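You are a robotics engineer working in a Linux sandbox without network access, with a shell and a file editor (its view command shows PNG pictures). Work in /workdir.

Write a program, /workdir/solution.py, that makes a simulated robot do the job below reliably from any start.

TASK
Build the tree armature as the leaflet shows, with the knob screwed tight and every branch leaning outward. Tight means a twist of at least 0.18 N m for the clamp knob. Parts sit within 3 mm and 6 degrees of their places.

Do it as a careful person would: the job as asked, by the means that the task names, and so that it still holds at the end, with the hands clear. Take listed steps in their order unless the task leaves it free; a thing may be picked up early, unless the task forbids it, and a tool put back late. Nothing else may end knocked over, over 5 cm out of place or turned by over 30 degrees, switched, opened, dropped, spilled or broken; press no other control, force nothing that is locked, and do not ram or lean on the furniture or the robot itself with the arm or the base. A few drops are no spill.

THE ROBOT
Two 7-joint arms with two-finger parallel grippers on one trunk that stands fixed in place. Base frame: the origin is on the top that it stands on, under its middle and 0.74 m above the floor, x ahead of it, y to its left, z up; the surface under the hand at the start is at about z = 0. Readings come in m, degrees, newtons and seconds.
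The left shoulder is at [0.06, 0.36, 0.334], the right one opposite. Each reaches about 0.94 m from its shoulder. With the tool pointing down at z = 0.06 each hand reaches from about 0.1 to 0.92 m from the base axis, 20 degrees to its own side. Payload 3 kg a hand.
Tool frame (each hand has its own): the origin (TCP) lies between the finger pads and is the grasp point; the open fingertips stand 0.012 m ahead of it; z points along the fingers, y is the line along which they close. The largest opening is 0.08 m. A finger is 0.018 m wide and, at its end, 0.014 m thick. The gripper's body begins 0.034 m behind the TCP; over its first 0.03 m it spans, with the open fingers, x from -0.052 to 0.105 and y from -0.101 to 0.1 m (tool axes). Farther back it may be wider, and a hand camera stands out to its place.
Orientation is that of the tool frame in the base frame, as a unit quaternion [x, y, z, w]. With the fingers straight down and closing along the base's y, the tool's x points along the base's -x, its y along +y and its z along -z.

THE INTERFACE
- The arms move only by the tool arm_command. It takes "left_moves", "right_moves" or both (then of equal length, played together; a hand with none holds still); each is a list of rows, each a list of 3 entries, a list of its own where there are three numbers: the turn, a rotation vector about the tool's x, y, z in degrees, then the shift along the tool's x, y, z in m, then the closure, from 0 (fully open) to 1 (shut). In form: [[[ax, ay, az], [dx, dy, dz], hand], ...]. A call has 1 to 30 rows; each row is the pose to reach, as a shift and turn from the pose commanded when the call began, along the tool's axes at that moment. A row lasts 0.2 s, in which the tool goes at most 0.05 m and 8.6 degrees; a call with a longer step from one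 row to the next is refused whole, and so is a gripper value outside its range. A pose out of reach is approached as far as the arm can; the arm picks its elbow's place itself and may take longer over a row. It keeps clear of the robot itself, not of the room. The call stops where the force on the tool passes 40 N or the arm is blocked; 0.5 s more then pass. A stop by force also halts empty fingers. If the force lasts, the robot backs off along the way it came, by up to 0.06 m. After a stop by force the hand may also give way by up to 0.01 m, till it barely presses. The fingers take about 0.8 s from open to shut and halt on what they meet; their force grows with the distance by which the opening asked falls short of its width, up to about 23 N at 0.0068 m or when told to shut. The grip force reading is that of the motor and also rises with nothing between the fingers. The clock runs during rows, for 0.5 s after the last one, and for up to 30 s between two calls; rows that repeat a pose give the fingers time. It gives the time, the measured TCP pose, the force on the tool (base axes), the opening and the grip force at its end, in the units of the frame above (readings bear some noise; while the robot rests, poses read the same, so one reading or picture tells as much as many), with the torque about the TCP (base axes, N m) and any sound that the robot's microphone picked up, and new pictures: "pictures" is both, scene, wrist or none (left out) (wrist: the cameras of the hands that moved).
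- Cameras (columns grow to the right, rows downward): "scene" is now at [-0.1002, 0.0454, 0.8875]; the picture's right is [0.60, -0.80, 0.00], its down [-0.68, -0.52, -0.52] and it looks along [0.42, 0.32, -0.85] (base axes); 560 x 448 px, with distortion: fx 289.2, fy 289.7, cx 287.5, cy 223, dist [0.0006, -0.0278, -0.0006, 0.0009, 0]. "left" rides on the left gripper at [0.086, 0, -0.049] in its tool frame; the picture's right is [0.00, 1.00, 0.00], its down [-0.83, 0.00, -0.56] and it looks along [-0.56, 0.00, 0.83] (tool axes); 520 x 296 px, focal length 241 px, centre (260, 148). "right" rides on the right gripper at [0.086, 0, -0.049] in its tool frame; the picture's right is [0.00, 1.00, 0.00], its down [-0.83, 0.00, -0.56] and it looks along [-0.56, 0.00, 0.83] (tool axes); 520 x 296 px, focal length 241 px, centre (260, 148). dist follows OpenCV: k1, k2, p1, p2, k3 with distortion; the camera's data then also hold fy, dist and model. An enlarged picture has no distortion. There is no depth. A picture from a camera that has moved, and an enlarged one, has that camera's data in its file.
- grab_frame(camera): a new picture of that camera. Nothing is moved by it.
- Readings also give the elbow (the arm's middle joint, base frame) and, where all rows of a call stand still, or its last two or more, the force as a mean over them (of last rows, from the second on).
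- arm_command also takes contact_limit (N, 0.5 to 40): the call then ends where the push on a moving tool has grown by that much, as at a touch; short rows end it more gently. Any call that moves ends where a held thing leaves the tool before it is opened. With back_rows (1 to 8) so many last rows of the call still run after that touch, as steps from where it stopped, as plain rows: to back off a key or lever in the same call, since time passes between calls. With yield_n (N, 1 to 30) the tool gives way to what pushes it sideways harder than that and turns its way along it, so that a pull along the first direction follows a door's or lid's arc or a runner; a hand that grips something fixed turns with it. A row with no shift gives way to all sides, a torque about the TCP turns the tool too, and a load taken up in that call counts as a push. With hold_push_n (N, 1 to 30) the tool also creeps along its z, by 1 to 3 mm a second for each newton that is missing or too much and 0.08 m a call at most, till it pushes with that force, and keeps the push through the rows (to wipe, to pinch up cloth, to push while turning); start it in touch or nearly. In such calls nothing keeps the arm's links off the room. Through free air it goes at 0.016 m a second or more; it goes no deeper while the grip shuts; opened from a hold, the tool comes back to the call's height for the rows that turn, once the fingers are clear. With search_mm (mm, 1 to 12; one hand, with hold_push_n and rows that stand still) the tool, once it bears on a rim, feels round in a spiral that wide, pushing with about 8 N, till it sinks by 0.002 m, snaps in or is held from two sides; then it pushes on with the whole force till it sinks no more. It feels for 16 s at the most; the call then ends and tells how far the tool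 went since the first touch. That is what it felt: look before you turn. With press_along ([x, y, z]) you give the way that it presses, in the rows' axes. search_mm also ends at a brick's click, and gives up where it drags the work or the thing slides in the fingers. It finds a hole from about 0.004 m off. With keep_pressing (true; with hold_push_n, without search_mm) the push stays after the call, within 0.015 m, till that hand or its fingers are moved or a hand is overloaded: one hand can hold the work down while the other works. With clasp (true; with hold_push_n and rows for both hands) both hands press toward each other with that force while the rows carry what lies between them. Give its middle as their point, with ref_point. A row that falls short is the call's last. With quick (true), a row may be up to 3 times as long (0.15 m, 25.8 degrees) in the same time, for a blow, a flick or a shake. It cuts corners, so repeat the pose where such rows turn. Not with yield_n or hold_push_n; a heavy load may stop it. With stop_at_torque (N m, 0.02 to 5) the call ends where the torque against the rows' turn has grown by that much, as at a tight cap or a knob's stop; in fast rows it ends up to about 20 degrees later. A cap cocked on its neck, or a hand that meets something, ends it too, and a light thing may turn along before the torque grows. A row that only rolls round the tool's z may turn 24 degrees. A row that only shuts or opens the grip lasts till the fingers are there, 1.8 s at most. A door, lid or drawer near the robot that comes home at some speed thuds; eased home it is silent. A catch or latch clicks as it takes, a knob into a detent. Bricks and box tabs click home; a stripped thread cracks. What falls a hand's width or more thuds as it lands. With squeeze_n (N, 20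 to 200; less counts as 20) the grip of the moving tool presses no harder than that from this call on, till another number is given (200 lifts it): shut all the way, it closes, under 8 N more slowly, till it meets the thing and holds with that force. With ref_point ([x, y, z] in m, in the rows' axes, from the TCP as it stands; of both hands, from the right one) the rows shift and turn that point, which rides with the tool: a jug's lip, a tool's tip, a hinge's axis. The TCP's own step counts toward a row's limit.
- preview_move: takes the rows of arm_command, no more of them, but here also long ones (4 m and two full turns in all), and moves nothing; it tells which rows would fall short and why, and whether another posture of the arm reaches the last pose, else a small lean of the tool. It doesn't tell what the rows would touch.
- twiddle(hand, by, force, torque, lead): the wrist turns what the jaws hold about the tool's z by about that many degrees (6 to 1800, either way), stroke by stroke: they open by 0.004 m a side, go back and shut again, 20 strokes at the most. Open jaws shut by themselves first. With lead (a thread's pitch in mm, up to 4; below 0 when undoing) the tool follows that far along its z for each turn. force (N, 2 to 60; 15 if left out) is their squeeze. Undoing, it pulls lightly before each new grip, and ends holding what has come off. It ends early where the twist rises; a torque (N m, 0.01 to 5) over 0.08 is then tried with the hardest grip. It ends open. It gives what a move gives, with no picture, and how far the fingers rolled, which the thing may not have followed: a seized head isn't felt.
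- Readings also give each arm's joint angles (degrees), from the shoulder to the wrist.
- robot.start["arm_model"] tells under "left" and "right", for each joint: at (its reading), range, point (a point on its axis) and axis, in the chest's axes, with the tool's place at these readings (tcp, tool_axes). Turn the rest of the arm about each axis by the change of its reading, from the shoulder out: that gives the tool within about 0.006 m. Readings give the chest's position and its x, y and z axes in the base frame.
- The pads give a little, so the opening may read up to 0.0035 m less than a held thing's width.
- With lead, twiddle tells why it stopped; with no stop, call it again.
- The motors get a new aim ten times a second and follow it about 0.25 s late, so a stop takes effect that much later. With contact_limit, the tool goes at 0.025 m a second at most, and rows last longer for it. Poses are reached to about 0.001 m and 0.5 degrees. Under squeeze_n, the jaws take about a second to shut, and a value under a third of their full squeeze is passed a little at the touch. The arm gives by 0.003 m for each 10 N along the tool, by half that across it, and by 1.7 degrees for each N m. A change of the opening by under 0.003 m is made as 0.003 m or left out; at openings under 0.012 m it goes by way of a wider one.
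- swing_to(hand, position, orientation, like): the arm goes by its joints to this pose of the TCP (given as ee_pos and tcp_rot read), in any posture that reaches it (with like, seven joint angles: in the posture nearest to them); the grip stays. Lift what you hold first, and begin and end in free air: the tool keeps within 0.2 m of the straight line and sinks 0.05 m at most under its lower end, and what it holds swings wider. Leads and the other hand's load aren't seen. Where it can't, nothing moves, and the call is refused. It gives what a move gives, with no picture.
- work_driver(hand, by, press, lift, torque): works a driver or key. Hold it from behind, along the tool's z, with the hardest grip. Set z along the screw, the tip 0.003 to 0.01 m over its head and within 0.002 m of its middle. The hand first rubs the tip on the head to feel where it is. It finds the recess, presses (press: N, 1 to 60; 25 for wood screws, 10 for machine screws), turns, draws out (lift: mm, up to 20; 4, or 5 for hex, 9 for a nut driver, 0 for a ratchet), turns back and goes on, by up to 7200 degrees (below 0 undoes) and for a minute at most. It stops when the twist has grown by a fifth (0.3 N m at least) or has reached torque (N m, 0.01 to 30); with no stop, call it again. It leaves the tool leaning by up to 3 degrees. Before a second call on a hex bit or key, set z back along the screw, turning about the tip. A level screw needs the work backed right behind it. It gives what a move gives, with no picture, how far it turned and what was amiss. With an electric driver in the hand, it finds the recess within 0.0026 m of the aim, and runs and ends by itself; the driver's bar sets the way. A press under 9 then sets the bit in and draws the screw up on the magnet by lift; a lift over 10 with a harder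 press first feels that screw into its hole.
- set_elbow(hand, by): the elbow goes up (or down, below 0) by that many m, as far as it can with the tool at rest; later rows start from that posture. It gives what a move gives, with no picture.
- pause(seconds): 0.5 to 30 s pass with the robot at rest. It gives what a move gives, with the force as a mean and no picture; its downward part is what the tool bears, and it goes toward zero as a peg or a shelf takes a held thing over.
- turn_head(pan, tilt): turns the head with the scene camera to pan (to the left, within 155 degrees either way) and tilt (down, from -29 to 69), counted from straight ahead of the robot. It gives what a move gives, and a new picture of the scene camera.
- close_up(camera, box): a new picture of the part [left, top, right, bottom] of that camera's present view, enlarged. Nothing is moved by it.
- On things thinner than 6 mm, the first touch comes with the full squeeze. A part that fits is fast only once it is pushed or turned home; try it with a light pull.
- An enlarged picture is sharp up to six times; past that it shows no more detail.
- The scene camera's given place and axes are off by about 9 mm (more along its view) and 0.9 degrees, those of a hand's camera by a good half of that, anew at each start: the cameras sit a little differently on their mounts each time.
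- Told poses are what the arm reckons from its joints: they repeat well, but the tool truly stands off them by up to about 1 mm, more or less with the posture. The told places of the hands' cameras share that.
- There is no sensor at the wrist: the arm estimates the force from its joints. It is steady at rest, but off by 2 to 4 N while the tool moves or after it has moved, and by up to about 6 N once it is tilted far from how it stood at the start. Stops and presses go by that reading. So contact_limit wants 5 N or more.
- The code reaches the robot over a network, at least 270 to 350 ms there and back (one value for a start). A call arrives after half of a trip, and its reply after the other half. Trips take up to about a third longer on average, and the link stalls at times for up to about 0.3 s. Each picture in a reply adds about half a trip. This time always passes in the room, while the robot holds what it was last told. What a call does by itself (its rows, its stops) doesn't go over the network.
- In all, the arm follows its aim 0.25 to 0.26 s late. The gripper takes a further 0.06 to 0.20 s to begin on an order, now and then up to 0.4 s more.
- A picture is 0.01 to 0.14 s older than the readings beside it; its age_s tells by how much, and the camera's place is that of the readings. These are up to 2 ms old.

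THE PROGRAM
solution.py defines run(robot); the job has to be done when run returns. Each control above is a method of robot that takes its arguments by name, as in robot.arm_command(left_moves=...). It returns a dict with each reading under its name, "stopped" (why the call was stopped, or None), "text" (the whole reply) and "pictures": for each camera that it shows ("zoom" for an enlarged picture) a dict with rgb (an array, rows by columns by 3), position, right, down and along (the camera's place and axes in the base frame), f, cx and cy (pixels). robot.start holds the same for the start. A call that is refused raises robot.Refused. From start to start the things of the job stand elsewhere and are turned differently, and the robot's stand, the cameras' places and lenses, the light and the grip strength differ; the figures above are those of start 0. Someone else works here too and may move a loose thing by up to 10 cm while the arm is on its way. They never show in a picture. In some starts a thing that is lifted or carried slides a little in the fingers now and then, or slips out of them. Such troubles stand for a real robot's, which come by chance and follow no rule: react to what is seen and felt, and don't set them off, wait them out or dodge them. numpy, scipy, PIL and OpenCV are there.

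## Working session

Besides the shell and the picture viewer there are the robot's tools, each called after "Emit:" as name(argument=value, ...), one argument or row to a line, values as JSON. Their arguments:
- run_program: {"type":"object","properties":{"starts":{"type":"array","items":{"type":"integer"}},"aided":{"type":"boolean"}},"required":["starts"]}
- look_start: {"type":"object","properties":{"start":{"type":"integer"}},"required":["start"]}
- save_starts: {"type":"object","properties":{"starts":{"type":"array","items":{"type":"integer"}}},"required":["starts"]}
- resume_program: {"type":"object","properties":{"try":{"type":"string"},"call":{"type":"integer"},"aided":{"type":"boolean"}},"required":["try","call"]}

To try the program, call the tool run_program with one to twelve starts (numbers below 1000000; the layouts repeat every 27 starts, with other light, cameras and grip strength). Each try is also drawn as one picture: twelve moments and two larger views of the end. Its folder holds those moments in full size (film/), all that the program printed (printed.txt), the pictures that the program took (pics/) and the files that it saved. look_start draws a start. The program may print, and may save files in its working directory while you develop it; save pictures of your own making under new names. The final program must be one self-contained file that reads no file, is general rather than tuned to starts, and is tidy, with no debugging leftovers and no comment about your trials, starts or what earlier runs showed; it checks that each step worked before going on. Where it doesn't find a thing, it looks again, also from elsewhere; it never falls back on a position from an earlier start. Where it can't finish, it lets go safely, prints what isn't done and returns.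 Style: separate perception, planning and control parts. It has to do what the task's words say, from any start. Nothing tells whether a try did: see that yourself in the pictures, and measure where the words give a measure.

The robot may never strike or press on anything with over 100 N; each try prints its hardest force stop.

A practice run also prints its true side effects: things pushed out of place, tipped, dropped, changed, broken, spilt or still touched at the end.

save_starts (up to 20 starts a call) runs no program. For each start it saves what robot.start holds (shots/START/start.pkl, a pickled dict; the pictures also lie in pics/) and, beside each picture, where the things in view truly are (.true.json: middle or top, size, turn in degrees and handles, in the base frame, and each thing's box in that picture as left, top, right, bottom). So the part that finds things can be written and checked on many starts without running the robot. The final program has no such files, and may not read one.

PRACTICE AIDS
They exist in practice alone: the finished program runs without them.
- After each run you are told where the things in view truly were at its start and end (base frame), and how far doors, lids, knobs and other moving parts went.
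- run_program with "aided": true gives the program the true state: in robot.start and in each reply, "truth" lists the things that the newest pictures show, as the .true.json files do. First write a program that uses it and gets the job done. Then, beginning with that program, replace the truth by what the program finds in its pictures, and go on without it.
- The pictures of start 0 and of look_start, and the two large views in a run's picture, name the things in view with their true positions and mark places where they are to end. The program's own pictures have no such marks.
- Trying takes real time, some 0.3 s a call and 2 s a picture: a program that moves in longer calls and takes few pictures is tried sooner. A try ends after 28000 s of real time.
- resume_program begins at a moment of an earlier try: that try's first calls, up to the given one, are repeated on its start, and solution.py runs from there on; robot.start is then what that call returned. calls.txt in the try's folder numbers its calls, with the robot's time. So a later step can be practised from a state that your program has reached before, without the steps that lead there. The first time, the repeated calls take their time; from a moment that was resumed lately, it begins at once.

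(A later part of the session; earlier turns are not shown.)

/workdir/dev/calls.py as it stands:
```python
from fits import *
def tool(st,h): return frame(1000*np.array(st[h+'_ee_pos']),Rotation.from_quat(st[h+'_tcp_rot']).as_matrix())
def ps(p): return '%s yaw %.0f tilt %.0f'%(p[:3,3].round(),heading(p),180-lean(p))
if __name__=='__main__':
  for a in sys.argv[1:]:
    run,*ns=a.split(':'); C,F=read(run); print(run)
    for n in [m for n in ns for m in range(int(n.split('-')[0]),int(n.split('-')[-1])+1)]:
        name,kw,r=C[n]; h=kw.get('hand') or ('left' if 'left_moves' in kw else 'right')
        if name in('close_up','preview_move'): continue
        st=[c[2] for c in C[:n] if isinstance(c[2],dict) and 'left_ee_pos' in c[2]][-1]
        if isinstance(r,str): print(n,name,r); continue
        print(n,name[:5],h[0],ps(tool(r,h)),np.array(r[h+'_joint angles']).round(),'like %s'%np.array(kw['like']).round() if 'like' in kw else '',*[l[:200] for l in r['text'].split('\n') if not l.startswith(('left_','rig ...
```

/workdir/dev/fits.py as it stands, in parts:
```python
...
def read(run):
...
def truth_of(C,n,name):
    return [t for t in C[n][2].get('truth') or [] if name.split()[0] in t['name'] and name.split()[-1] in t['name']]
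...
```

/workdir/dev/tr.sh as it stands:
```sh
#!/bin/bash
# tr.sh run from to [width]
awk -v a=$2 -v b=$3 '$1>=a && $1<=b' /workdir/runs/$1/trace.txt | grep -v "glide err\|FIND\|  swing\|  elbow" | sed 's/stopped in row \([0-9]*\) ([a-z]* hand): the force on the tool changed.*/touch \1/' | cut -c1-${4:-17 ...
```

Emit:
run_program(
  starts=[108,109,110,111,112,113,114,115,116,117,118,119],
  aided=true,
)

```text
start 108: the program ran to its end; ended at 1006 s after 448 calls; force stops 0; side effects: none; picture: runs/023_start108/film.png
truly, at the start (base frame, m): armature board middle [0.312, 0.389, 0.023], turned -90.0 degrees; square post middle [0.364, 0.521, 0.082], turned -95.0 degrees; large cork ring middle [0.201, 0.196, 0.008], turned -107.0 degrees; medium cork ring middle [0.162, 0.081, 0.008], turned -74.0 degrees; small cork ring middle [0.184, 0.271, 0.008], turned -107.0 degrees; four-way hub middle [0.377, 0.213, 0.01], turned -87.0 degrees; two-way hub middle [0.496, 0.115, 0.01], turned -101.0 degrees; long branch middle [0.417, 0.754, 0.055], turned -5.0 degrees; long branch middle [0.413, 0.716, 0.055], turned -5.0 degrees; long branch middle [0.409, 0.678, 0.055], turned -5.0 degrees; long branch middle [0.406, 0.64, 0.055], turned -5.0 degrees; short branch middle [0.386, 0.604, 0.043], turned -5.0 degrees; short branch middle [0.382, 0.566, 0.043], turned -5.0 degrees; clamp knob middle [0.288, 0.635, 0.01], turned -171.0 degrees; branch holder middle [0.383, 0.636, 0.011], turned -95.0 degrees; armature leaflet middle [0.582, 0.438, 0.133], turned -94.0 degrees
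truly, at the end (base frame, m): armature board middle [0.373, 0.13, 0.023], turned -91.0 degrees; square post middle [0.373, 0.13, 0.102], turned -91.0 degrees; large cork ring middle [0.373, 0.131, 0.057], turned -93.0 degrees; medium cork ring middle [0.373, 0.131, 0.073], turned -3.0 degrees; small cork ring middle [0.373, 0.131, 0.089], turned -3.0 degrees; four-way hub middle [0.373, 0.13, 0.107], turned -94.0 degrees; spacer middle [0.373, 0.13, 0.132], turned -92.0 degrees; two-way hub middle [0.373, 0.13, 0.157], turned -92.0 degrees; long branch middle [0.447, 0.126, 0.15], turned -4.0 degrees; long branch middle [0.377, 0.204, 0.15], turned 86.0 degrees; long branch middle [0.369, 0.057, 0.15], turned -94.0 degrees; long branch middle [0.299, 0.135, 0.15], turned 176.0 degrees; short branch middle [0.375, 0.17, 0.188], turned 88.0 degrees; short branch middle [0.372, 0.09, 0.188], turned -92.0 degrees; clamp knob middle [0.373, 0.13, 0.177], turned 126.0 degrees; tall log middle [0.41, -0.305, 0.06], turned 180.0 degrees
The armature is built.
clock 1006 wall 3696 calls 448

start 109: the program ran to its end; ended at 972 s after 440 calls; force stops 0; side effects: none; picture: runs/023_start109/film.png
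truly, at the start (base frame, m): armature board middle [0.281, 0.265, 0.023], turned -100.0 degrees; square post middle [0.448, 0.416, 0.082], turned -73.0 degrees; large cork ring middle [0.179, 0.075, 0.008], turned -107.0 degrees; medium cork ring middle [0.175, -0.077, 0.008], turned -82.0 degrees; small cork ring middle [0.29, 0.092, 0.008], turned -84.0 degrees; four-way hub middle [0.427, 0.092, 0.01], turned -89.0 degrees; two-way hub middle [0.376, -0.057, 0.01], turned -115.0 degrees; long branch middle [0.409, 0.651, 0.055], turned 17.0 degrees; long branch middle [0.42, 0.615, 0.055], turned 17.0 degrees; long branch middle [0.431, 0.578, 0.055], turned 17.0 degrees; long branch middle [0.442, 0.542, 0.055], turned 17.0 degrees; short branch middle [0.437, 0.501, 0.043], turned 17.0 degrees; short branch middle [0.448, 0.464, 0.043], turned 17.0 degrees; armature leaflet middle [0.624, 0.27, 0.133], turned -90.0 degrees; branch holder middle [0.422, 0.53, 0.011], turned -73.0 degrees; short log middle [0.38, -0.245, 0.025], turned -100.0 degrees
truly, at the end (base frame, m): armature board middle [0.421, 0.254, 0.023], turned -100.0 degrees; square post middle [0.421, 0.254, 0.102], turned -100.0 degrees; large cork ring middle [0.421, 0.254, 0.057], turned -100.0 degrees; medium cork ring middle [0.421, 0.254, 0.073], turned 78.0 degrees; small cork ring middle [0.421, 0.254, 0.089], turned -102.0 degrees; four-way hub middle [0.421, 0.254, 0.107], turned 169.0 degrees; spacer middle [0.421, 0.254, 0.132], turned -101.0 degrees; two-way hub middle [0.421, 0.254, 0.157], turned 79.0 degrees; long branch middle [0.494, 0.24, 0.15], turned -11.0 degrees; long branch middle [0.436, 0.326, 0.15], turned 79.0 degrees; long branch middle [0.407, 0.182, 0.15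], turned -101.0 degrees; long branch middle [0.349, 0.269, 0.15], turned 169.0 degrees; short branch middle [0.429, 0.294, 0.188], turned 79.0 degrees; short branch middle [0.414, 0.215, 0.188], turned -101.0 degrees; clamp knob middle [0.421, 0.254, 0.177], turned 100.0 degrees; tall log middle [0.41, -0.405, 0.06], turned 180.0 degrees
The armature is built.
clock 971 wall 3349 calls 440

start 110: the program ran to its end; ended at 1140 s after 493 calls; force stops 0; side effects: none; picture: runs/023_start110/film.png
truly, at the start (base frame, m): armature board middle [0.306, 0.286, 0.023], turned -85.0 degrees; square post middle [0.452, 0.382, 0.082], turned -88.0 degrees; large cork ring middle [0.148, 0.093, 0.008], turned -85.0 degrees; medium cork ring middle [0.311, -0.074, 0.008], turned -92.0 degrees; small cork ring middle [0.222, 0.123, 0.008], turned -78.0 degrees; four-way hub middle [0.394, 0.095, 0.01], turned -93.0 degrees; two-way hub middle [0.508, -0.028, 0.01], turned -90.0 degrees; long branch middle [0.476, 0.619, 0.055], turned 2.0 degrees; long branch middle [0.477, 0.581, 0.055], turned 2.0 degrees; long branch middle [0.478, 0.543, 0.055], turned 2.0 degrees; long branch middle [0.479, 0.505, 0.055], turned 2.0 degrees; short branch middle [0.464, 0.467, 0.043], turned 2.0 degrees; short branch middle [0.465, 0.429, 0.043], turned 2.0 degrees; armature leaflet middle [0.626, 0.274, 0.133], turned -90.0 degrees; branch holder middle [0.458, 0.499, 0.011], turned -88.0 degrees
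truly, at the end (base frame, m): armature board middle [0.402, 0.176, 0.023], turned -85.0 degrees; square post middle [0.402, 0.176, 0.102], turned -175.0 degrees; large cork ring middle [0.402, 0.176, 0.057], turned 3.0 degrees; medium cork ring middle [0.402, 0.176, 0.073], turned 95.0 degrees; small cork ring middle [0.402, 0.176, 0.089], turned 4.0 degrees; four-way hub middle [0.402, 0.176, 0.107], turned -86.0 degrees; spacer middle [0.402, 0.176, 0.132], turned -176.0 degrees; two-way hub middle [0.402, 0.176, 0.157], turned -86.0 degrees; long branch middle [0.476, 0.181, 0.15], turned 4.0 degrees; long branch middle [0.397, 0.249, 0.15], turned 94.0 degrees; long branch middle [0.407, 0.102, 0.15], turned -86.0 degrees; long branch middle [0.329, 0.17, 0.15], turned -176.0 degrees; short branch middle [0.399, 0.215, 0.188], turned 94.0 degrees; short branch middle [0.405, 0.136, 0.188], turned -86.0 degrees; clamp knob middle [0.402, 0.176, 0.177], turned 108.0 degrees; tall log middle [0.41, -0.405, 0.06], turned 180.0 degrees
Trying again: the grip missed the spacer
The armature is built.
clock 1140 wall 3910 calls 493

start 111: the program ran to its end; ended at 1036 s after 478 calls; force stops 0; side effects: none; picture: runs/023_start111/film.png
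truly, at the start (base frame, m): armature board middle [0.304, 0.268, 0.023], turned -86.0 degrees; square post middle [0.393, 0.457, 0.082], turned -87.0 degrees; large cork ring middle [0.203, 0.069, 0.008], turned -97.0 degrees; medium cork ring middle [0.168, -0.02, 0.008], turned -77.0 degrees; small cork ring middle [0.276, 0.07, 0.008], turned -73.0 degrees; four-way hub middle [0.378, 0.077, 0.01], turned -94.0 degrees; spacer middle [0.327, 0.394, 0.015], turned -96.0 degrees; two-way hub middle [0.503, 0.005, 0.01], turned -81.0 degrees; long branch middle [0.411, 0.695, 0.055], turned 3.0 degrees; long branch middle [0.413, 0.657, 0.055], turned 3.0 degrees; long branch middle [0.415, 0.619, 0.055], turned 3.0 degrees; long branch middle [0.417, 0.581, 0.055], turned 3.0 degrees; short branch middle [0.402, 0.542, 0.043], turned 3.0 degrees; short branch middle [0.404, 0.504, 0.043], turned 3.0 degrees; clamp knob middle [0.292, 0.5, 0.01], turned -146.0 degrees; armature leaflet middle [0.593, 0.291, 0.133], turned -82.0 degrees
truly, at the end (base frame, m): armature board middle [0.403, 0.16, 0.023], turned -87.0 degrees; square post middle [0.403, 0.159, 0.102], turned -177.0 degrees; large cork ring middle [0.403, 0.159, 0.057], turned -178.0 degrees; medium cork ring middle [0.403, 0.159, 0.073], turned -88.0 degrees; small cork ring middle [0.403, 0.159, 0.089], turned -88.0 degrees; four-way hub middle [0.403, 0.159, 0.107], turned -178.0 degrees; spacer middle [0.404, 0.159, 0.132], turned -178.0 degrees; two-way hub middle [0.404, 0.159, 0.157], turned -87.0 degrees; long branch middle [0.477, 0.162, 0.15], turned 2.0 degrees; long branch middle [0.401, 0.233, 0.15], turned 92.0 degrees; long branch middle [0.406, 0.085, 0.15], turned -88.0 degrees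; long branch middle [0.33, 0.156, 0.15], turned -178.0 degrees; short branch middle [0.402, 0.199, 0.188], turned 93.0 degrees; short branch middle [0.406, 0.119, 0.188], turned -87.0 degrees; clamp knob middle [0.403, 0.159, 0.177], turned -144.0 degrees; tall log middle [0.41, -0.405, 0.06], turned 180.0 degrees
Trying again: the grip missed the board
The armature is built.
clock 1036 wall 3669 calls 478

start 112: the program ran to its end; ended at 1260 s after 561 calls; force stops 0; side effects: none; picture: runs/023_start112/film.png
truly, at the start (base frame, m): armature board middle [0.364, 0.255, 0.023], turned -81.0 degrees; square post middle [0.393, 0.455, 0.082], turned -101.0 degrees; large cork ring middle [0.184, 0.103, 0.008], turned -103.0 degrees; medium cork ring middle [0.213, -0.056, 0.008], turned -112.0 degrees; small cork ring middle [0.143, 0.231, 0.008], turned -119.0 degrees; four-way hub middle [0.402, 0.084, 0.01], turned -95.0 degrees; spacer middle [0.37, 0.389, 0.015], turned -53.0 degrees; two-way hub middle [0.492, -0.047, 0.01], turned -101.0 degrees; long branch middle [0.468, 0.681, 0.055], turned -11.0 degrees; long branch middle [0.461, 0.644, 0.055], turned -11.0 degrees; long branch middle [0.454, 0.607, 0.055], turned -11.0 degrees; long branch middle [0.446, 0.569, 0.055], turned -11.0 degrees; short branch middle [0.423, 0.535, 0.043], turned -11.0 degrees; short branch middle [0.415, 0.498, 0.043], turned -11.0 degrees; armature leaflet middle [0.607, 0.239, 0.133], turned -92.0 degrees; branch holder middle [0.424, 0.568, 0.011], turned -101.0 degrees
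truly, at the end (base frame, m): armature board middle [0.374, 0.124, 0.023], turned -81.0 degrees; square post middle [0.374, 0.124, 0.102], turned -81.0 degrees; large cork ring middle [0.374, 0.124, 0.057], turned -82.0 degrees; medium cork ring middle [0.374, 0.124, 0.073], turned -82.0 degrees; small cork ring middle [0.374, 0.124, 0.089], turned -80.0 degrees; four-way hub middle [0.374, 0.124, 0.107], turned -173.0 degrees; spacer middle [0.374, 0.124, 0.132], turned -82.0 degrees; two-way hub middle [0.374, 0.124, 0.157], turned -82.0 degrees; long branch middle [0.447, 0.134, 0.15], turned 7.0 degrees; long branch middle [0.365, 0.197, 0.15], turned 97.0 degrees; long branch middle [0.383, 0.051, 0.15], turned -83.0 degrees; long branch middle [0.301, 0.115, 0.15], turned -173.0 degrees; short branch middle [0.368, 0.163, 0.188], turned 98.0 degrees; short branch middle [0.38, 0.084, 0.188], turned -82.0 degrees; clamp knob middle [0.374, 0.124, 0.177], turned 140.0 degrees; tall log middle [0.41, -0.405, 0.06], turned 180.0 degrees
Trying again: the four-way hub has slipped out of the left hand
Trying again: the two-way hub has slipped out of the right hand
Trying again: the two-way hub has slipped out of the right hand
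The armature is built.
clock 1260 wall 4175 calls 561

start 113: the program ran to its end; ended at 1073 s after 479 calls; force stops 0; side effects: none; picture: runs/023_start113/film.png
truly, at the start (base frame, m): armature board middle [0.355, 0.363, 0.023], turned -81.0 degrees; square post middle [0.378, 0.528, 0.082], turned -102.0 degrees; large cork ring middle [0.293, 0.146, 0.008], turned -81.0 degrees; medium cork ring middle [0.236, 0.058, 0.008], turned -125.0 degrees; small cork ring middle [0.302, 0.223, 0.008], turned -107.0 degrees; four-way hub middle [0.398, 0.192, 0.01], turned -94.0 degrees; two-way hub middle [0.371, 0.057, 0.01], turned -90.0 degrees; long branch middle [0.456, 0.753, 0.055], turned -12.0 degrees; long branch middle [0.448, 0.716, 0.055], turned -12.0 degrees; long branch middle [0.44, 0.678, 0.055], turned -12.0 degrees; long branch middle [0.433, 0.641, 0.055], turned -12.0 degrees; short branch middle [0.408, 0.607, 0.043], turned -12.0 degrees; short branch middle [0.401, 0.57, 0.043], turned -12.0 degrees; clamp knob middle [0.306, 0.61, 0.01], turned 155.0 degrees; short log middle [0.38, -0.145, 0.025], turned -100.0 degrees; medium log middle [0.395, -0.225, 0.042], turned -140.0 degrees
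truly, at the end (base frame, m): armature board middle [0.404, 0.275, 0.023], turned -83.0 degrees; square post middle [0.404, 0.275, 0.102], turned 7.0 degrees; large cork ring middle [0.404, 0.275, 0.057], turned 96.0 degrees; medium cork ring middle [0.404, 0.275, 0.073], turned -84.0 degrees; small cork ring middle [0.404, 0.275, 0.089], turned -174.0 degrees; four-way hub middle [0.404, 0.275, 0.107], turned -84.0 degrees; spacer middle [0.404, 0.275, 0.132], turned -174.0 degrees; two-way hub middle [0.404, 0.275, 0.157], turned -84.0 degrees; long branch middle [0.477, 0.283, 0.15], turned 6.0 degrees; long branch middle [0.397, 0.349, 0.15], turned 96.0 degrees; long branch middle [0.412, 0.202, 0.15], turned -84.0 degrees; long branch middle [0.331, 0.268, 0.15], turned -174.0 degrees; short branch middle [0.4, 0.315, 0.188], turned 96.0 degrees; short branch middle [0.408, 0.236, 0.188], turned -84.0 degrees; clamp knob middle [0.404, 0.275, 0.177], turned 103.0 degrees; tall log middle [0.41, -0.305, 0.06], turned 180.0 degrees
The armature is built.
clock 1073 wall 3767 calls 479

start 114: the program ran to its end; ended at 1126 s after 497 calls; force stops 0; side effects: none; picture: runs/023_start114/film.png
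truly, at the start (base frame, m): armature board middle [0.355, 0.277, 0.023], turned -102.0 degrees; square post middle [0.375, 0.455, 0.082], turned -109.0 degrees; large cork ring middle [0.178, 0.027, 0.008], turned -100.0 degrees; medium cork ring middle [0.276, -0.022, 0.008], turned -57.0 degrees; small cork ring middle [0.235, 0.096, 0.008], turned -93.0 degrees; four-way hub middle [0.438, 0.096, 0.01], turned -78.0 degrees; spacer middle [0.296, 0.44, 0.015], turned -102.0 degrees; two-way hub middle [0.401, -0.05, 0.01], turned -112.0 degrees; long branch middle [0.48, 0.668, 0.055], turned -19.0 degrees; long branch middle [0.468, 0.632, 0.055], turned -19.0 degrees; long branch middle [0.455, 0.596, 0.055], turned -19.0 degrees; long branch middle [0.443, 0.56, 0.055], turned -19.0 degrees; short branch middle [0.415, 0.53, 0.043], turned -19.0 degrees; short branch middle [0.403, 0.494, 0.043], turned -19.0 degrees; clamp knob middle [0.297, 0.543, 0.01], turned -149.0 degrees; branch holder middle [0.42, 0.562, 0.011], turned -109.0 degrees
truly, at the end (base frame, m): armature board middle [0.394, 0.158, 0.023], turned -102.0 degrees; large cork ring middle [0.394, 0.158, 0.057], turned -103.0 degrees; medium cork ring middle [0.393, 0.158, 0.073], turned -104.0 degrees; small cork ring middle [0.393, 0.158, 0.089], turned -103.0 degrees; four-way hub middle [0.393, 0.158, 0.107], turned 76.0 degrees; spacer middle [0.394, 0.158, 0.132], turned -104.0 degrees; two-way hub middle [0.394, 0.158, 0.157], turned -103.0 degrees; long branch middle [0.465, 0.141, 0.15], turned -14.0 degrees; long branch middle [0.411, 0.23, 0.15], turned 76.0 degrees; long branch middle [0.376, 0.087, 0.15], turned -104.0 degrees; long branch middle [0.322, 0.176, 0.15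], turned 166.0 degrees; short branch middle [0.403, 0.197, 0.188], turned 77.0 degrees; short branch middle [0.385, 0.12, 0.188], turned -103.0 degrees; clamp knob middle [0.394, 0.158, 0.177], turned 141.0 degrees; tall log middle [0.41, -0.405, 0.06], turned 180.0 degrees; medium log middle [0.395, -0.325, 0.042], turned -140.0 degrees
Trying again: the fingers did not get round the large ring
The armature is built.
clock 1126 wall 3980 calls 497

start 115: the program ran to its end; ended at 973 s after 445 calls; force stops 0; side effects: none; picture: runs/023_start115/film.png
truly, at the start (base frame, m): armature board middle [0.293, 0.273, 0.023], turned -84.0 degrees; square post middle [0.457, 0.387, 0.082], turned -88.0 degrees; large cork ring middle [0.182, 0.051, 0.008], turned -114.0 degrees; medium cork ring middle [0.332, 0.026, 0.008], turned -86.0 degrees; small cork ring middle [0.23, 0.133, 0.008], turned -120.0 degrees; four-way hub middle [0.442, 0.096, 0.01], turned -79.0 degrees; two-way hub middle [0.414, -0.062, 0.01], turned -103.0 degrees; long branch middle [0.48, 0.624, 0.055], turned 2.0 degrees; long branch middle [0.482, 0.586, 0.055], turned 2.0 degrees; long branch middle [0.483, 0.548, 0.055], turned 2.0 degrees; long branch middle [0.484, 0.51, 0.055], turned 2.0 degrees; short branch middle [0.468, 0.472, 0.043], turned 2.0 degrees; short branch middle [0.469, 0.434, 0.043], turned 2.0 degrees; branch holder middle [0.462, 0.504, 0.011], turned -88.0 degrees; armature leaflet middle [0.62, 0.272, 0.133], turned -89.0 degrees
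truly, at the end (base frame, m): armature board middle [0.403, 0.195, 0.023], turned -84.0 degrees; square post middle [0.403, 0.195, 0.102], turned 6.0 degrees; large cork ring middle [0.403, 0.195, 0.057], turned -176.0 degrees; medium cork ring middle [0.403, 0.195, 0.073], turned -85.0 degrees; small cork ring middle [0.403, 0.195, 0.089], turned -85.0 degrees; four-way hub middle [0.403, 0.195, 0.107], turned -86.0 degrees; spacer middle [0.403, 0.195, 0.132], turned -85.0 degrees; two-way hub middle [0.403, 0.196, 0.157], turned -84.0 degrees; long branch middle [0.477, 0.201, 0.15], turned 4.0 degrees; long branch middle [0.398, 0.269, 0.15], turned 94.0 degrees; long branch middle [0.409, 0.122, 0.15], turned -86.0 degrees; long branch middle [0.329, 0.19, 0.15], turned -176.0 degrees; short branch middle [0.399, 0.235, 0.188], turned 96.0 degrees; short branch middle [0.407, 0.156, 0.188], turned -84.0 degrees; clamp knob middle [0.403, 0.195, 0.177], turned 149.0 degrees; tall log middle [0.41, -0.405, 0.06], turned 180.0 degrees
The armature is built.
clock 973 wall 3719 calls 445

start 116: the program ran to its end; ended at 1065 s after 475 calls; force stops 0; side effects: none; picture: runs/023_start116/film.png
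truly, at the start (base frame, m): armature board middle [0.335, 0.255, 0.023], turned -83.0 degrees; square post middle [0.358, 0.407, 0.082], turned -102.0 degrees; large cork ring middle [0.278, 0.044, 0.008], turned -88.0 degrees; medium cork ring middle [0.188, -0.022, 0.008], turned -63.0 degrees; small cork ring middle [0.147, 0.189, 0.008], turned -88.0 degrees; four-way hub middle [0.404, 0.083, 0.01], turned -81.0 degrees; spacer middle [0.294, 0.41, 0.015], turned -76.0 degrees; two-way hub middle [0.371, -0.079, 0.01], turned -89.0 degrees; long branch middle [0.439, 0.631, 0.055], turned -12.0 degrees; long branch middle [0.431, 0.594, 0.055], turned -12.0 degrees; long branch middle [0.422, 0.557, 0.055], turned -12.0 degrees; long branch middle [0.414, 0.52, 0.055], turned -12.0 degrees; short branch middle [0.39, 0.486, 0.043], turned -12.0 degrees; short branch middle [0.381, 0.449, 0.043], turned -12.0 degrees; branch holder middle [0.391, 0.519, 0.011], turned -102.0 degrees; armature leaflet middle [0.613, 0.197, 0.133], turned -91.0 degrees
truly, at the end (base frame, m): armature board middle [0.404, 0.247, 0.023], turned -83.0 degrees; square post middle [0.404, 0.247, 0.102], turned -83.0 degrees; large cork ring middle [0.404, 0.247, 0.057], turned 96.0 degrees; medium cork ring middle [0.404, 0.247, 0.073], turned -84.0 degrees; small cork ring middle [0.404, 0.247, 0.089], turned -85.0 degrees; four-way hub middle [0.404, 0.247, 0.107], turned 5.0 degrees; spacer middle [0.404, 0.247, 0.132], turned -84.0 degrees; two-way hub middle [0.404, 0.247, 0.157], turned -84.0 degrees; long branch middle [0.478, 0.254, 0.15], turned 5.0 degrees; long branch middle [0.397, 0.32, 0.15], turned 95.0 degrees; long branch middle [0.411, 0.173, 0.15], turned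 -85.0 degrees; long branch middle [0.331, 0.239, 0.15], turned -175.0 degrees; short branch middle [0.4, 0.287, 0.188], turned 96.0 degrees; short branch middle [0.409, 0.207, 0.188], turned -84.0 degrees; clamp knob middle [0.404, 0.247, 0.177], turned 133.0 degrees; tall log middle [0.41, -0.405, 0.06], turned 180.0 degrees
Trying again: the grip missed the large ring
The armature is built.
clock 1065 wall 3691 calls 475

start 117: the program ran to its end; ended at 1090 s after 473 calls; force stops 0; side effects: none; picture: runs/023_start117/film.png
truly, at the start (base frame, m): armature board middle [0.353, 0.274, 0.023], turned -92.0 degrees; square post middle [0.408, 0.43, 0.082], turned -89.0 degrees; large cork ring middle [0.181, 0.117, 0.008], turned -118.0 degrees; medium cork ring middle [0.177, -0.069, 0.008], turned -98.0 degrees; small cork ring middle [0.276, 0.123, 0.008], turned -103.0 degrees; four-way hub middle [0.387, 0.09, 0.01], turned -109.0 degrees; spacer middle [0.337, 0.396, 0.015], turned -116.0 degrees; two-way hub middle [0.481, -0.052, 0.01], turned -116.0 degrees; long branch middle [0.436, 0.666, 0.055], turned 1.0 degrees; long branch middle [0.437, 0.628, 0.055], turned 1.0 degrees; long branch middle [0.437, 0.59, 0.055], turned 1.0 degrees; long branch middle [0.437, 0.552, 0.055], turned 1.0 degrees; short branch middle [0.421, 0.514, 0.043], turned 1.0 degrees; short branch middle [0.421, 0.476, 0.043], turned 1.0 degrees; armature leaflet middle [0.617, 0.248, 0.133], turned -90.0 degrees; branch holder middle [0.415, 0.546, 0.011], turned -89.0 degrees
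truly, at the end (base frame, m): armature board middle [0.423, 0.256, 0.023], turned -92.0 degrees; square post middle [0.423, 0.255, 0.102], turned -93.0 degrees; large cork ring middle [0.423, 0.255, 0.057], turned 87.0 degrees; medium cork ring middle [0.423, 0.255, 0.073], turned 177.0 degrees; small cork ring middle [0.423, 0.255, 0.089], turned 87.0 degrees; four-way hub middle [0.423, 0.255, 0.107], turned 177.0 degrees; spacer middle [0.423, 0.255, 0.132], turned 87.0 degrees; two-way hub middle [0.423, 0.255, 0.157], turned -93.0 degrees; long branch middle [0.497, 0.251, 0.15], turned -3.0 degrees; long branch middle [0.427, 0.329, 0.15], turned 87.0 degrees; long branch middle [0.419, 0.181, 0.15], turned -93.0 degrees; long branch middle [0.349, 0.258, 0.15], turned 177.0 degrees; short branch middle [0.425, 0.295, 0.188], turned 87.0 degrees; short branch middle [0.421, 0.215, 0.188], turned -93.0 degrees; clamp knob middle [0.423, 0.255, 0.177], turned 112.0 degrees; tall log middle [0.41, -0.405, 0.06], turned 180.0 degrees
Trying again: the fingers did not get round the large ring
The armature is built.
clock 1090 wall 3686 calls 473

start 118: the program ran to its end; ended at 1412 s after 594 calls; force stops 0; side effects: none; picture: runs/023_start118/film.png
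truly, at the start (base frame, m): armature board middle [0.369, 0.259, 0.023], turned -93.0 degrees; square post middle [0.359, 0.42, 0.082], turned -98.0 degrees; large cork ring middle [0.185, 0.06, 0.008], turned -71.0 degrees; medium cork ring middle [0.246, -0.022, 0.008], turned -91.0 degrees; small cork ring middle [0.188, 0.141, 0.008], turned -100.0 degrees; four-way hub middle [0.396, 0.095, 0.01], turned -97.0 degrees; spacer middle [0.282, 0.448, 0.015], turned -60.0 degrees; two-way hub middle [0.4, -0.03, 0.01], turned -70.0 degrees; long branch middle [0.422, 0.649, 0.055], turned -8.0 degrees; long branch middle [0.417, 0.612, 0.055], turned -8.0 degrees; long branch middle [0.412, 0.574, 0.055], turned -8.0 degrees; long branch middle [0.406, 0.536, 0.055], turned -8.0 degrees; short branch middle [0.384, 0.501, 0.043], turned -8.0 degrees; short branch middle [0.379, 0.463, 0.043], turned -8.0 degrees; clamp knob middle [0.272, 0.5, 0.01], turned 174.0 degrees; armature leaflet middle [0.602, 0.243, 0.133], turned -85.0 degrees
truly, at the end (base frame, m): armature board middle [0.386, 0.139, 0.023], turned -93.0 degrees; square post middle [0.386, 0.139, 0.102], turned -93.0 degrees; large cork ring middle [0.386, 0.139, 0.057], turned -5.0 degrees; medium cork ring middle [0.386, 0.139, 0.073], turned -95.0 degrees; small cork ring middle [0.386, 0.139, 0.089], turned -95.0 degrees; four-way hub middle [0.386, 0.139, 0.107], turned -5.0 degrees; spacer middle [0.385, 0.139, 0.132], turned 176.0 degrees; two-way hub middle [0.386, 0.139, 0.157], turned -93.0 degrees; long branch middle [0.459, 0.132, 0.15], turned -5.0 degrees; long branch middle [0.392, 0.212, 0.15], turned 85.0 degrees; long branch middle [0.38, 0.065, 0.15], turned -95.0 degrees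; long branch middle [0.312, 0.145, 0.15], turned 175.0 degrees; short branch middle [0.388, 0.179, 0.188], turned 87.0 degrees; short branch middle [0.383, 0.101, 0.186], turned -92.0 degrees; clamp knob middle [0.386, 0.139, 0.177], turned 117.0 degrees; tall log middle [0.41, -0.405, 0.06], turned 180.0 degrees
Trying again: the short branch has slipped out of the left hand
Trying again: the short branch has slipped out of the left hand
Trying again: the short branch is out of reach
The armature is built.
clock 1412 wall 5171 calls 594

start 119: the program ran to its end; ended at 1040 s after 480 calls; force stops 0; side effects: none; picture: runs/023_start119/film.png
truly, at the start (base frame, m): armature board middle [0.344, 0.265, 0.023], turned -83.0 degrees; square post middle [0.376, 0.457, 0.082], turned -107.0 degrees; large cork ring middle [0.176, 0.025, 0.008], turned -87.0 degrees; medium cork ring middle [0.266, 0.005, 0.008], turned -111.0 degrees; small cork ring middle [0.205, 0.208, 0.008], turned -60.0 degrees; four-way hub middle [0.386, 0.076, 0.01], turned -79.0 degrees; spacer middle [0.269, 0.42, 0.015], turned -123.0 degrees; two-way hub middle [0.379, -0.077, 0.01], turned -87.0 degrees; long branch middle [0.475, 0.673, 0.055], turned -17.0 degrees; long branch middle [0.464, 0.637, 0.055], turned -17.0 degrees; long branch middle [0.453, 0.601, 0.055], turned -17.0 degrees; long branch middle [0.442, 0.564, 0.055], turned -17.0 degrees; short branch middle [0.414, 0.533, 0.043], turned -17.0 degrees; short branch middle [0.403, 0.497, 0.043], turned -17.0 degrees; clamp knob middle [0.271, 0.48, 0.01], turned 166.0 degrees; armature leaflet middle [0.594, 0.152, 0.133], turned -98.0 degrees
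truly, at the end (base frame, m): armature board middle [0.373, 0.145, 0.023], turned -83.0 degrees; square post middle [0.373, 0.145, 0.102], turned -173.0 degrees; large cork ring middle [0.374, 0.144, 0.057], turned -85.0 degrees; medium cork ring middle [0.374, 0.144, 0.073], turned -84.0 degrees; small cork ring middle [0.373, 0.145, 0.089], turned 5.0 degrees; four-way hub middle [0.373, 0.145, 0.107], turned -85.0 degrees; spacer middle [0.373, 0.145, 0.132], turned -174.0 degrees; two-way hub middle [0.373, 0.145, 0.157], turned -84.0 degrees; long branch middle [0.447, 0.152, 0.15], turned 5.0 degrees; long branch middle [0.366, 0.218, 0.15], turned 95.0 degrees; long branch middle [0.38, 0.071, 0.15], turned -85.0 degrees; long branch middle [0.3, 0.137, 0.15], turned -175.0 degrees; short branch middle [0.369, 0.184, 0.188], turned 96.0 degrees; short branch middle [0.377, 0.105, 0.188], turned -84.0 degrees; clamp knob middle [0.373, 0.145, 0.177], turned 114.0 degrees; tall log middle [0.41, -0.405, 0.06], turned 180.0 degrees
The armature is built.
clock 1039 wall 3727 calls 480
```

```bash
cd /workdir; grep -nE "TROUBLE|RECOVER|MADE|SET DOWN|INSERT.*False|STOPPED|FAILED|SOUND|NOWAY" runs/023_start118/trace.txt | cut -c1-230; echo; grep -nE "TROUBLE|RECOVER|MADE|SET DOWN|INSERT.*False|STOPPED|FAILED|SOUND|NOWAY" runs/023_start112/trace.txt | cut -c1-230
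```

```text
10:60 118s SET DOWN four-way hub [240. 640.  10.]
43:128 258s SOUND heard: thud
138:286 721s STOPPED twiddle the twist at the wrist rose to the torque asked for
234:420 951s STOPPED arm_command stopped in row 4 (left hand): the held thing left the tool; the commanded pose is now the measured one
235:420 951s TROUBLE order the short branch has slipped out of the left hand
239:437 978s RECOVER short branch 3 [376.7 463.2  42.1] lean 3 ['0.94/236 [377. 463.  42.]', '0.94/236 [377. 463.  42.]', '0.94/236 [377. 463.  42.]', '0.94/236 [377. 463.  42.]'] 16s
248:447 1022s STOPPED arm_command stopped in row 4 (left hand): the held thing left the tool; the commanded pose is now the measured one
249:447 1022s TROUBLE order the short branch has slipped out of the left hand
252:464 1049s RECOVER short branch 3 [374.7 462.1  40.1] lean 138 ['0.91/238 [375. 462.  40.]', '0.90/238 [375. 462.  40.]', '0.89/236 [376. 463.  42.]', '0.89/238 [375. 462.  40.]'] 19s
258:470 1089s MADE ROOM short branch
259:470 1089s TROUBLE make_room the short branch is out of reach
262:486 1144s RECOVER short branch 3 [375.1 462.   40.5] lean 139 ['0.96/238 [375. 462.  40.]', '0.96/218 [375. 462.  41.]', '0.96/216 [376. 463.  42.]', '0.96/218 [375. 462.  40.]'] 23s
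271:503 1222s SET DOWN short branch False
272:503 1222s MADE ROOM short branch
276:518 1246s RECOVER short branch 3 [529.9 572.1   4.5] lean 90 ['1.00/24 [354. 453. -18.]', '0.88/321 [531. 572.   2.]', '0.87/321 [530. 572.   1.]', '0.87/321 [530. 572.   0.]'] 20s
286:535 1324s SET DOWN short branch [520.  560.    4.5]
287:535 1324s MADE ROOM short branch
298:561 1372s INSERT short branch False ((0, 0),) tilt 52 [ 0.3 -0.4 46.5  0.  -0.2  0.2]
305:569 1381s INSERT short branch False ((0, 0),) tilt 52 [-1.5 -1.1 47.3 -0.   0.4 -0.2]

10:60 122s SET DOWN four-way hub [280. 620.  10.]
42:128 261s SOUND heard: thud
78:191 383s STOPPED arm_command stopped in row 5 (left hand): the held thing left the tool; the commanded pose is now the measured one
79:191 383s TROUBLE order the four-way hub has slipped out of the left hand
83:208 409s RECOVER four-way hub 3 [279.9 613.4  10.8] lean 2 ['0.72/1514 [280. 613.  11.]', '0.71/1548 [280. 613.  11.]', '0.71/1552 [280. 613.  10.]', '0.71/1552 [280. 613.  10.]'] 21s
118:268 549s STOPPED arm_command stopped in row 5 (right hand): the held thing left the tool; the commanded pose is now the measured one
119:268 549s TROUBLE order the two-way hub has slipped out of the right hand
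124:289 580s RECOVER two-way hub 3 [500.5 -43.2  10. ] lean 2 ['0.79/855 [501. -43.  10.]', '0.77/822 [500. -43.  10.]', '0.77/835 [500. -43.  10.]', '0.77/837 [500. -43.  10.]'] 28s
133:304 643s STOPPED arm_command stopped in row 9 (right hand): the held thing left the tool; the commanded pose is now the measured one
134:304 643s SOUND heard: thud
135:304 643s TROUBLE order the two-way hub has slipped out of the right hand
139:324 672s RECOVER two-way hub 3 [506.5 -45.9  10. ] lean 0 ['0.74/839 [507. -46.  10.]', '0.74/839 [506. -46.  10.]', '0.74/839 [507. -46.  10.]', '0.74/839 [507. -46.  10.]'] 25s
179:393 985s STOPPED twiddle the twist at the wrist rose to the torque asked for
247:489 1148s INSERT long branch False ((0, 0),) tilt 2 [ 1.1 -0.8 47.2 -0.2  0.2 -0. ]
```

View /workdir/runs/023_start118/film.png

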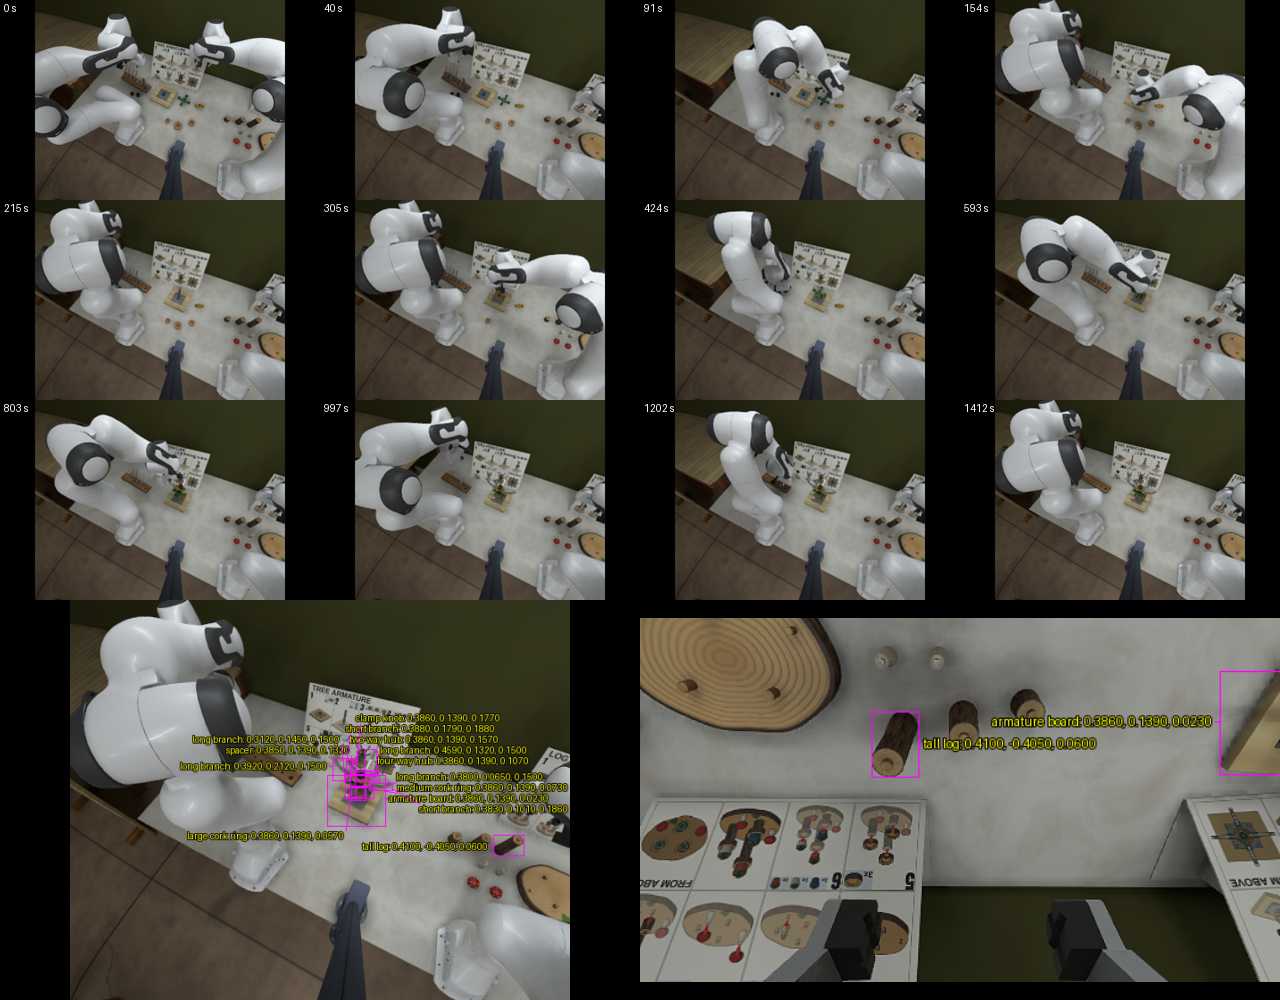

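```bash
cd /workdir/dev; cat truth.py | head -40; ./tr.sh 023_start118 535 600 200
```

```text
from calls import *
run,name,a,b=sys.argv[1],sys.argv[2],int(sys.argv[3]),int(sys.argv[4]); C,F=read(run); last=None
for n in range(a,b+1):
    if isinstance(C[n][2],dict):
        T=[((1000*np.array(t['centre'])).round().astype(int).tolist(),t['yaw'],t['tilt']) for t in truth_of(C,n,name)]
        if T and T!=last: print(n,*T); last=T
535 1324s SET DOWN short branch [520.  560.    4.5]
535 1324s MADE ROOM short branch
541 1336s   fit  short branch 0.83/81 [-2.5  1.3  0.8  0.   2.   0. ] at [504.  522.8   3.2] 
543 1344s   feel err [ 0.1  0.2 -0.5  0.1 -0.1 -0.2] at [522.9 583.1  17.5] F [ 0.5 -0.5 -2.2] w 22.8 
543 1344s REACH short branch left tilt 52 yaw -134 cost 7.7 [-33.2  53.7   3.1  86.6  10.3  90.4  11.6]
544 1346s   grip True at [522.9 583.1  17.6] F [ 0.5 -0.4 -1.9] w 8.6 25.1
546 1350s   no direct swing left [-33.6  28.3   2.7  81.9  12.8 119.9  17.2] [ 48.2 -28.8  10.3 150.2 -54.5  62.4  57. ] [ 0.  22.9 28.   8.5  0.   0.   0.   0.   0.   0. ]
557 1364s   fit  post 0.75/470 [-0.4  0.4  0.1  0.5 -0.2 -1.3] at [385.9 138.4  24.6] 
557 1364s   fit  two-way hub 0.94/152 [ 0.5 -0.2 -0.2  0.5 -1.   0.9] at [385.7 139.9 146.2] 
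558 1364s   fit held short branch 0.87/73 [ 0.   0.4  1.3 -0.1 -0.2  0.8] at [385.3 103.7 196.2] 
560 1370s   feel err [-10.1  12.1 -12.3   0.2   0.1  -0.3] at [369.1  98.1 227.2] F [0.2 0.6 1.2] w 8.6 touch 9
561 1372s INSERT short branch False ((0, 0),) tilt 52 [ 0.3 -0.4 46.5  0.  -0.2  0.2]
565 1374s   fit  post 0.75/480 [-0.4  0.1  0.2  0.1  0.2 -0.1] at [386.  138.9  24.8] 
565 1374s   fit  two-way hub 0.96/156 [ 0.1 -0.5 -0.   0.5  0.1  0.1] at [386.1 140.  146.3] 
566 1374s   fit held short branch 0.85/74 [ 0.1  0.5 -0.3 -0.1  0.1  1.2] at [383.4 104.3 196.4] 
568 1380s   feel err [-10.   12.4 -12.1  -0.2  -0.1   0.3] at [370.1  98.4 227. ] F [0.3 1.2 1.5] w 8.6 touch 9
569 1381s INSERT short branch False ((0, 0),) tilt 52 [-1.5 -1.1 47.3 -0.   0.4 -0.2]
573 1383s   fit  post 0.80/454 [-0.2 -0.   0.2  0.2  0.1 -0. ] at [386.1 139.1  25. ] 
573 1383s   fit  two-way hub 0.91/151 [ 0.  -0.2 -0.1 -0.7  0.1  0.2] at [385.9 140.  146.4] 
574 1383s   fit held short branch 0.81/76 [ 0.1  0.1  0.2  0.1  0.1 -0.1] at [384.2 102.8 196. ] 
576 1389s   feel err [-1.6  1.7 -1.5  0.3 -0.2 -0.1] at [370.7  98.2 209.8] F [0.9 0.8 1.5] w 8.6 touch 12
576 1389s INSERT short branch True ((0, 1.7),) tilt 53 [ 0.4  2.2 -1.2  0.1 -0.3 -0.2]
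581 1394s   fit  post 0.69/431 [-0.3  1.8  1.1  1.   0.3  0. ] at [388.3 139.2  26.1] 
581 1394s   fit  short branch 0.91/82 [-0.2 -0.4 -0.4  0.   0.4  2.8] at [384.1 113.4 149. ] 
581 1394s MOUNTED short branch wall 5134
586 1402s   fit  board 0.88/128 [-0.1 -0.4 -0.3  0.  -0.   0.1] at [385.7 139.1  -0.3] 
587 1402s   fit  post 0.78/848 [ 0.3 -0.4 -0.5  0.1 -0.4 -0.2] at [386.4 138.6  25.6] 
588 1402s   fit  long branch 0.97/106 [ 0.   0.5  0.1  0.1  0.2 -0.4] at [428.5 136.  101. ] 
588 1402s   fit  long branch 0.97/118 [-0.3  0.  -0.1 -0.2  0.1  2.1] at [388.8 182.3 100.7] 
588 1402s   fit  long branch 0.92/126 [-0.4 -0.   0.1 -0.3  1.2 -0.5] at [381.4  96.8 100.5] 
588 1402s   fit  long branch 0.92/118 [ 0.2  0.4  0.  -0.8  1.3 -2.3] at [342.3 142.4 100.3] 
588 1402s   fit  short branch 0.88/60 [ 0.1 -0.1 -0.   0.7  0.5  1. ] at [386.3 165.7 149.7] 
588 1402s   fit  short branch 0.97/71 [-0.4 -0.2 -0.   0.7  1.2 -0.5] at [383.7 114.2 149.5] 
```

```bash
cd /workdir/dev; python - <<E
from calls import *
C,F=read('023_start118')
for n in (574,581,588):
    for t in truth_of(C,n,'short branch'): print(n,t)
    for t in truth_of(C,n,'two-way hub'): print(n,t)
E
python fits.py 023_start118:588/short 023_start118:581/short; ls /workdir/runs/023_start118; cat /workdir/runs/023_start118/printed.txt
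```

```text
574 {'name': 'short branch', 'centre': [0.388, 0.179, 0.188], 'size': [0.034, 0.01, 0.077], 'yaw': 87.0, 'tilt': 3, 'foot_top_z': [0.149, 0.227]}
574 {'name': 'short branch', 'centre': [0.382, 0.09, 0.234], 'size': [0.034, 0.01, 0.077], 'yaw': -93.0, 'tilt': 141, 'foot_top_z': [0.193, 0.275]}
574 {'name': 'two-way hub', 'centre': [0.386, 0.139, 0.157], 'size': [0.07, 0.026, 0.02], 'yaw': -93.0, 'tilt': 0, 'foot_top_z': [0.147, 0.167]}
581 {'name': 'short branch', 'centre': [0.388, 0.179, 0.188], 'size': [0.034, 0.01, 0.077], 'yaw': 87.0, 'tilt': 3, 'foot_top_z': [0.149, 0.227]}
581 {'name': 'short branch', 'centre': [0.383, 0.101, 0.186], 'size': [0.034, 0.01, 0.077], 'yaw': -92.0, 'tilt': 140, 'foot_top_z': [0.145, 0.226]}
581 {'name': 'two-way hub', 'centre': [0.386, 0.139, 0.157], 'size': [0.07, 0.026, 0.02], 'yaw': -93.0, 'tilt': 0, 'foot_top_z': [0.147, 0.167]}
588 {'name': 'short branch', 'centre': [0.388, 0.179, 0.188], 'size': [0.034, 0.01, 0.077], 'yaw': 87.0, 'tilt': 3, 'foot_top_z': [0.149, 0.227]}
588 {'name': 'short branch', 'centre': [0.383, 0.101, 0.186], 'size': [0.034, 0.01, 0.077], 'yaw': -92.0, 'tilt': 140, 'foot_top_z': [0.145, 0.226]}
588 {'name': 'two-way hub', 'centre': [0.386, 0.139, 0.157], 'size': [0.07, 0.026, 0.02], 'yaw': -93.0, 'tilt': 0, 'foot_top_z': [0.147, 0.167]}
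calls.txt
film
film.png
log.pkl
pics
printed.txt
solution.py
trace.txt
Trying again: the short branch has slipped out of the left hand
Trying again: the short branch has slipped out of the left hand
Trying again: the short branch is out of reach
The armature is built.
clock 1412 wall 5171 calls 594
```

```bash
cd /workdir/dev; cat t_flip.py; ls -la t_flip.py; cat calls.py; cat fits.py
```

```text
from calls import *
import pickle
def light(run):
    f=f'/workdir/tmp/light_{os.path.basename(run)}.pkl'
    if not os.path.exists(f):
        C,F=read(os.path.basename(run))
        pickle.dump([(n,kw,r if isinstance(r,str) else {k:v for k,v in r.items() if k!='pictures'}) for n,kw,r in C],open(f,'wb'))
    return pickle.load(open(f,'rb'))
if __name__=='__main__':
  for run in sorted(glob.glob('/workdir/runs/'+sys.argv[1])):
    C=light(run); st=C[0][2]
    for n,(name,kw,r) in enumerate(C[:620]):
        if isinstance(r,str) or 'left_ee_pos' not in r: continue
        if name=='arm_command':
            h='left' if 'left_moves' in kw else 'right'; a,b=np.array(st[h+'_joint angles']),np.array(r[h+'_joint angles'])
            if (abs(a[2]-b[2])>45 and min(abs(a[1]),abs(b[1]))>-1 and (abs(a[0]+a[2]-b[0]-b[2])>25 or abs(a[4]-b[4])>45 or abs(a[2]-b[2])>80)): print(os.path.basename(run),n,h[0],ps(tool(st,h)),'>',ps(tool(r,h)),a.round(),b.round())
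        st=r
-rw-r--r-- 1 agent agent 972 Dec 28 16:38 t_flip.py
from fits import *
def tool(st,h): return frame(1000*np.array(st[h+'_ee_pos']),Rotation.from_quat(st[h+'_tcp_rot']).as_matrix())
def ps(p): return '%s yaw %.0f tilt %.0f'%(p[:3,3].round(),heading(p),180-lean(p))
if __name__=='__main__':
  for a in sys.argv[1:]:
    run,*ns=a.split(':'); C,F=read(run); print(run)
    for n in [m for n in ns for m in range(int(n.split('-')[0]),int(n.split('-')[-1])+1)]:
        name,kw,r=C[n]; h=kw.get('hand') or ('left' if 'left_moves' in kw else 'right')
        if name in('close_up','preview_move'): continue
        st=[c[2] for c in C[:n] if isinstance(c[2],dict) and 'left_ee_pos' in c[2]][-1]
        if isinstance(r,str): print(n,name,r); continue
        print(n,name[:5],h[0],ps(tool(r,h)),np.array(r[h+'_joint angles']).round(),'like %s'%np.array(kw['like']).round() if 'like' in kw else '',*[l[:200] for l in r['text'].split('\n') if not l.startswith(('left_','right_','chest','head','clock','stops','left joints','right joints'))])
import sys,time,pickle,os; sys.path.insert(0,'/workdir/dev'); sys.path.insert(0,'/workdir/tmp')
import cv2,glob,numpy as np
import k,draw
from k import *
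np.set_printoptions(precision=1,suppress=True,linewidth=200)
def read(run):
    run=sorted(glob.glob(f'/workdir/runs/{run}'))[0]; C=[]; F=[]
    with open(run+'/log.pkl','rb') as f:
        while True:
            try: n,kw,r=pickle.load(f)
            except (EOFError,pickle.UnpicklingError): break
            if n=='fit': F.append(kw)
            else: C.append((n,kw,r))
    return C,F
class Cam: pass
def view_of(C,f):
    p=dict(C[f['n']][2]['pictures']['zoom']); p['rgb']=cv2.imdecode(p['rgb'],1); c=Cam(); c.mount,c.white=f['mount'],f['white']
    return View(p,c,f['tool'],f['opening'])
def setup(f):
    sc=Scene()
    for t,p in zip(sc.things,f['poses']): t.carrier=None; t.local=p
    t=sc.things[f['thing']]; mem=[sc.things[i] for i in f['members']]; shape=Shape()
    for m in mem: shape.join(m.shape,inverse(t.pose)@m.pose)
    return sc,t,shape,sc.known(*mem)
NAMES=[t.name for t in Scene().things]
def show(C,f,pose=None,s=1.3,txt=''):
    v=view_of(C,f); sc,t,shape,others=setup(f); im=draw.base(v,s); draw.dots(im,k,v,shape,f['result'] if pose is None else pose,others,s)
    cv2.putText(im,f"{f['n']} {t.name} {f['support']:.2f} {txt}",(4,16),0,0.55,(255,0,0),2); return im
def truth_of(C,n,name):
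    return [t for t in C[n][2].get('truth') or [] if name.split()[0] in t['name'] and name.split()[-1] in t['name']]
if __name__=='__main__':
    ims=[]
    for a in sys.argv[1:]:
        run,*ns=a.split(':'); C,F=read(run)
        for n in ns:
            n,_,nm=n.partition('/'); ims+=[show(C,f) for f in F if f['n']==int(n) and nm in NAMES[f['thing']]][-1:]
    draw.grid(ims,2)
```

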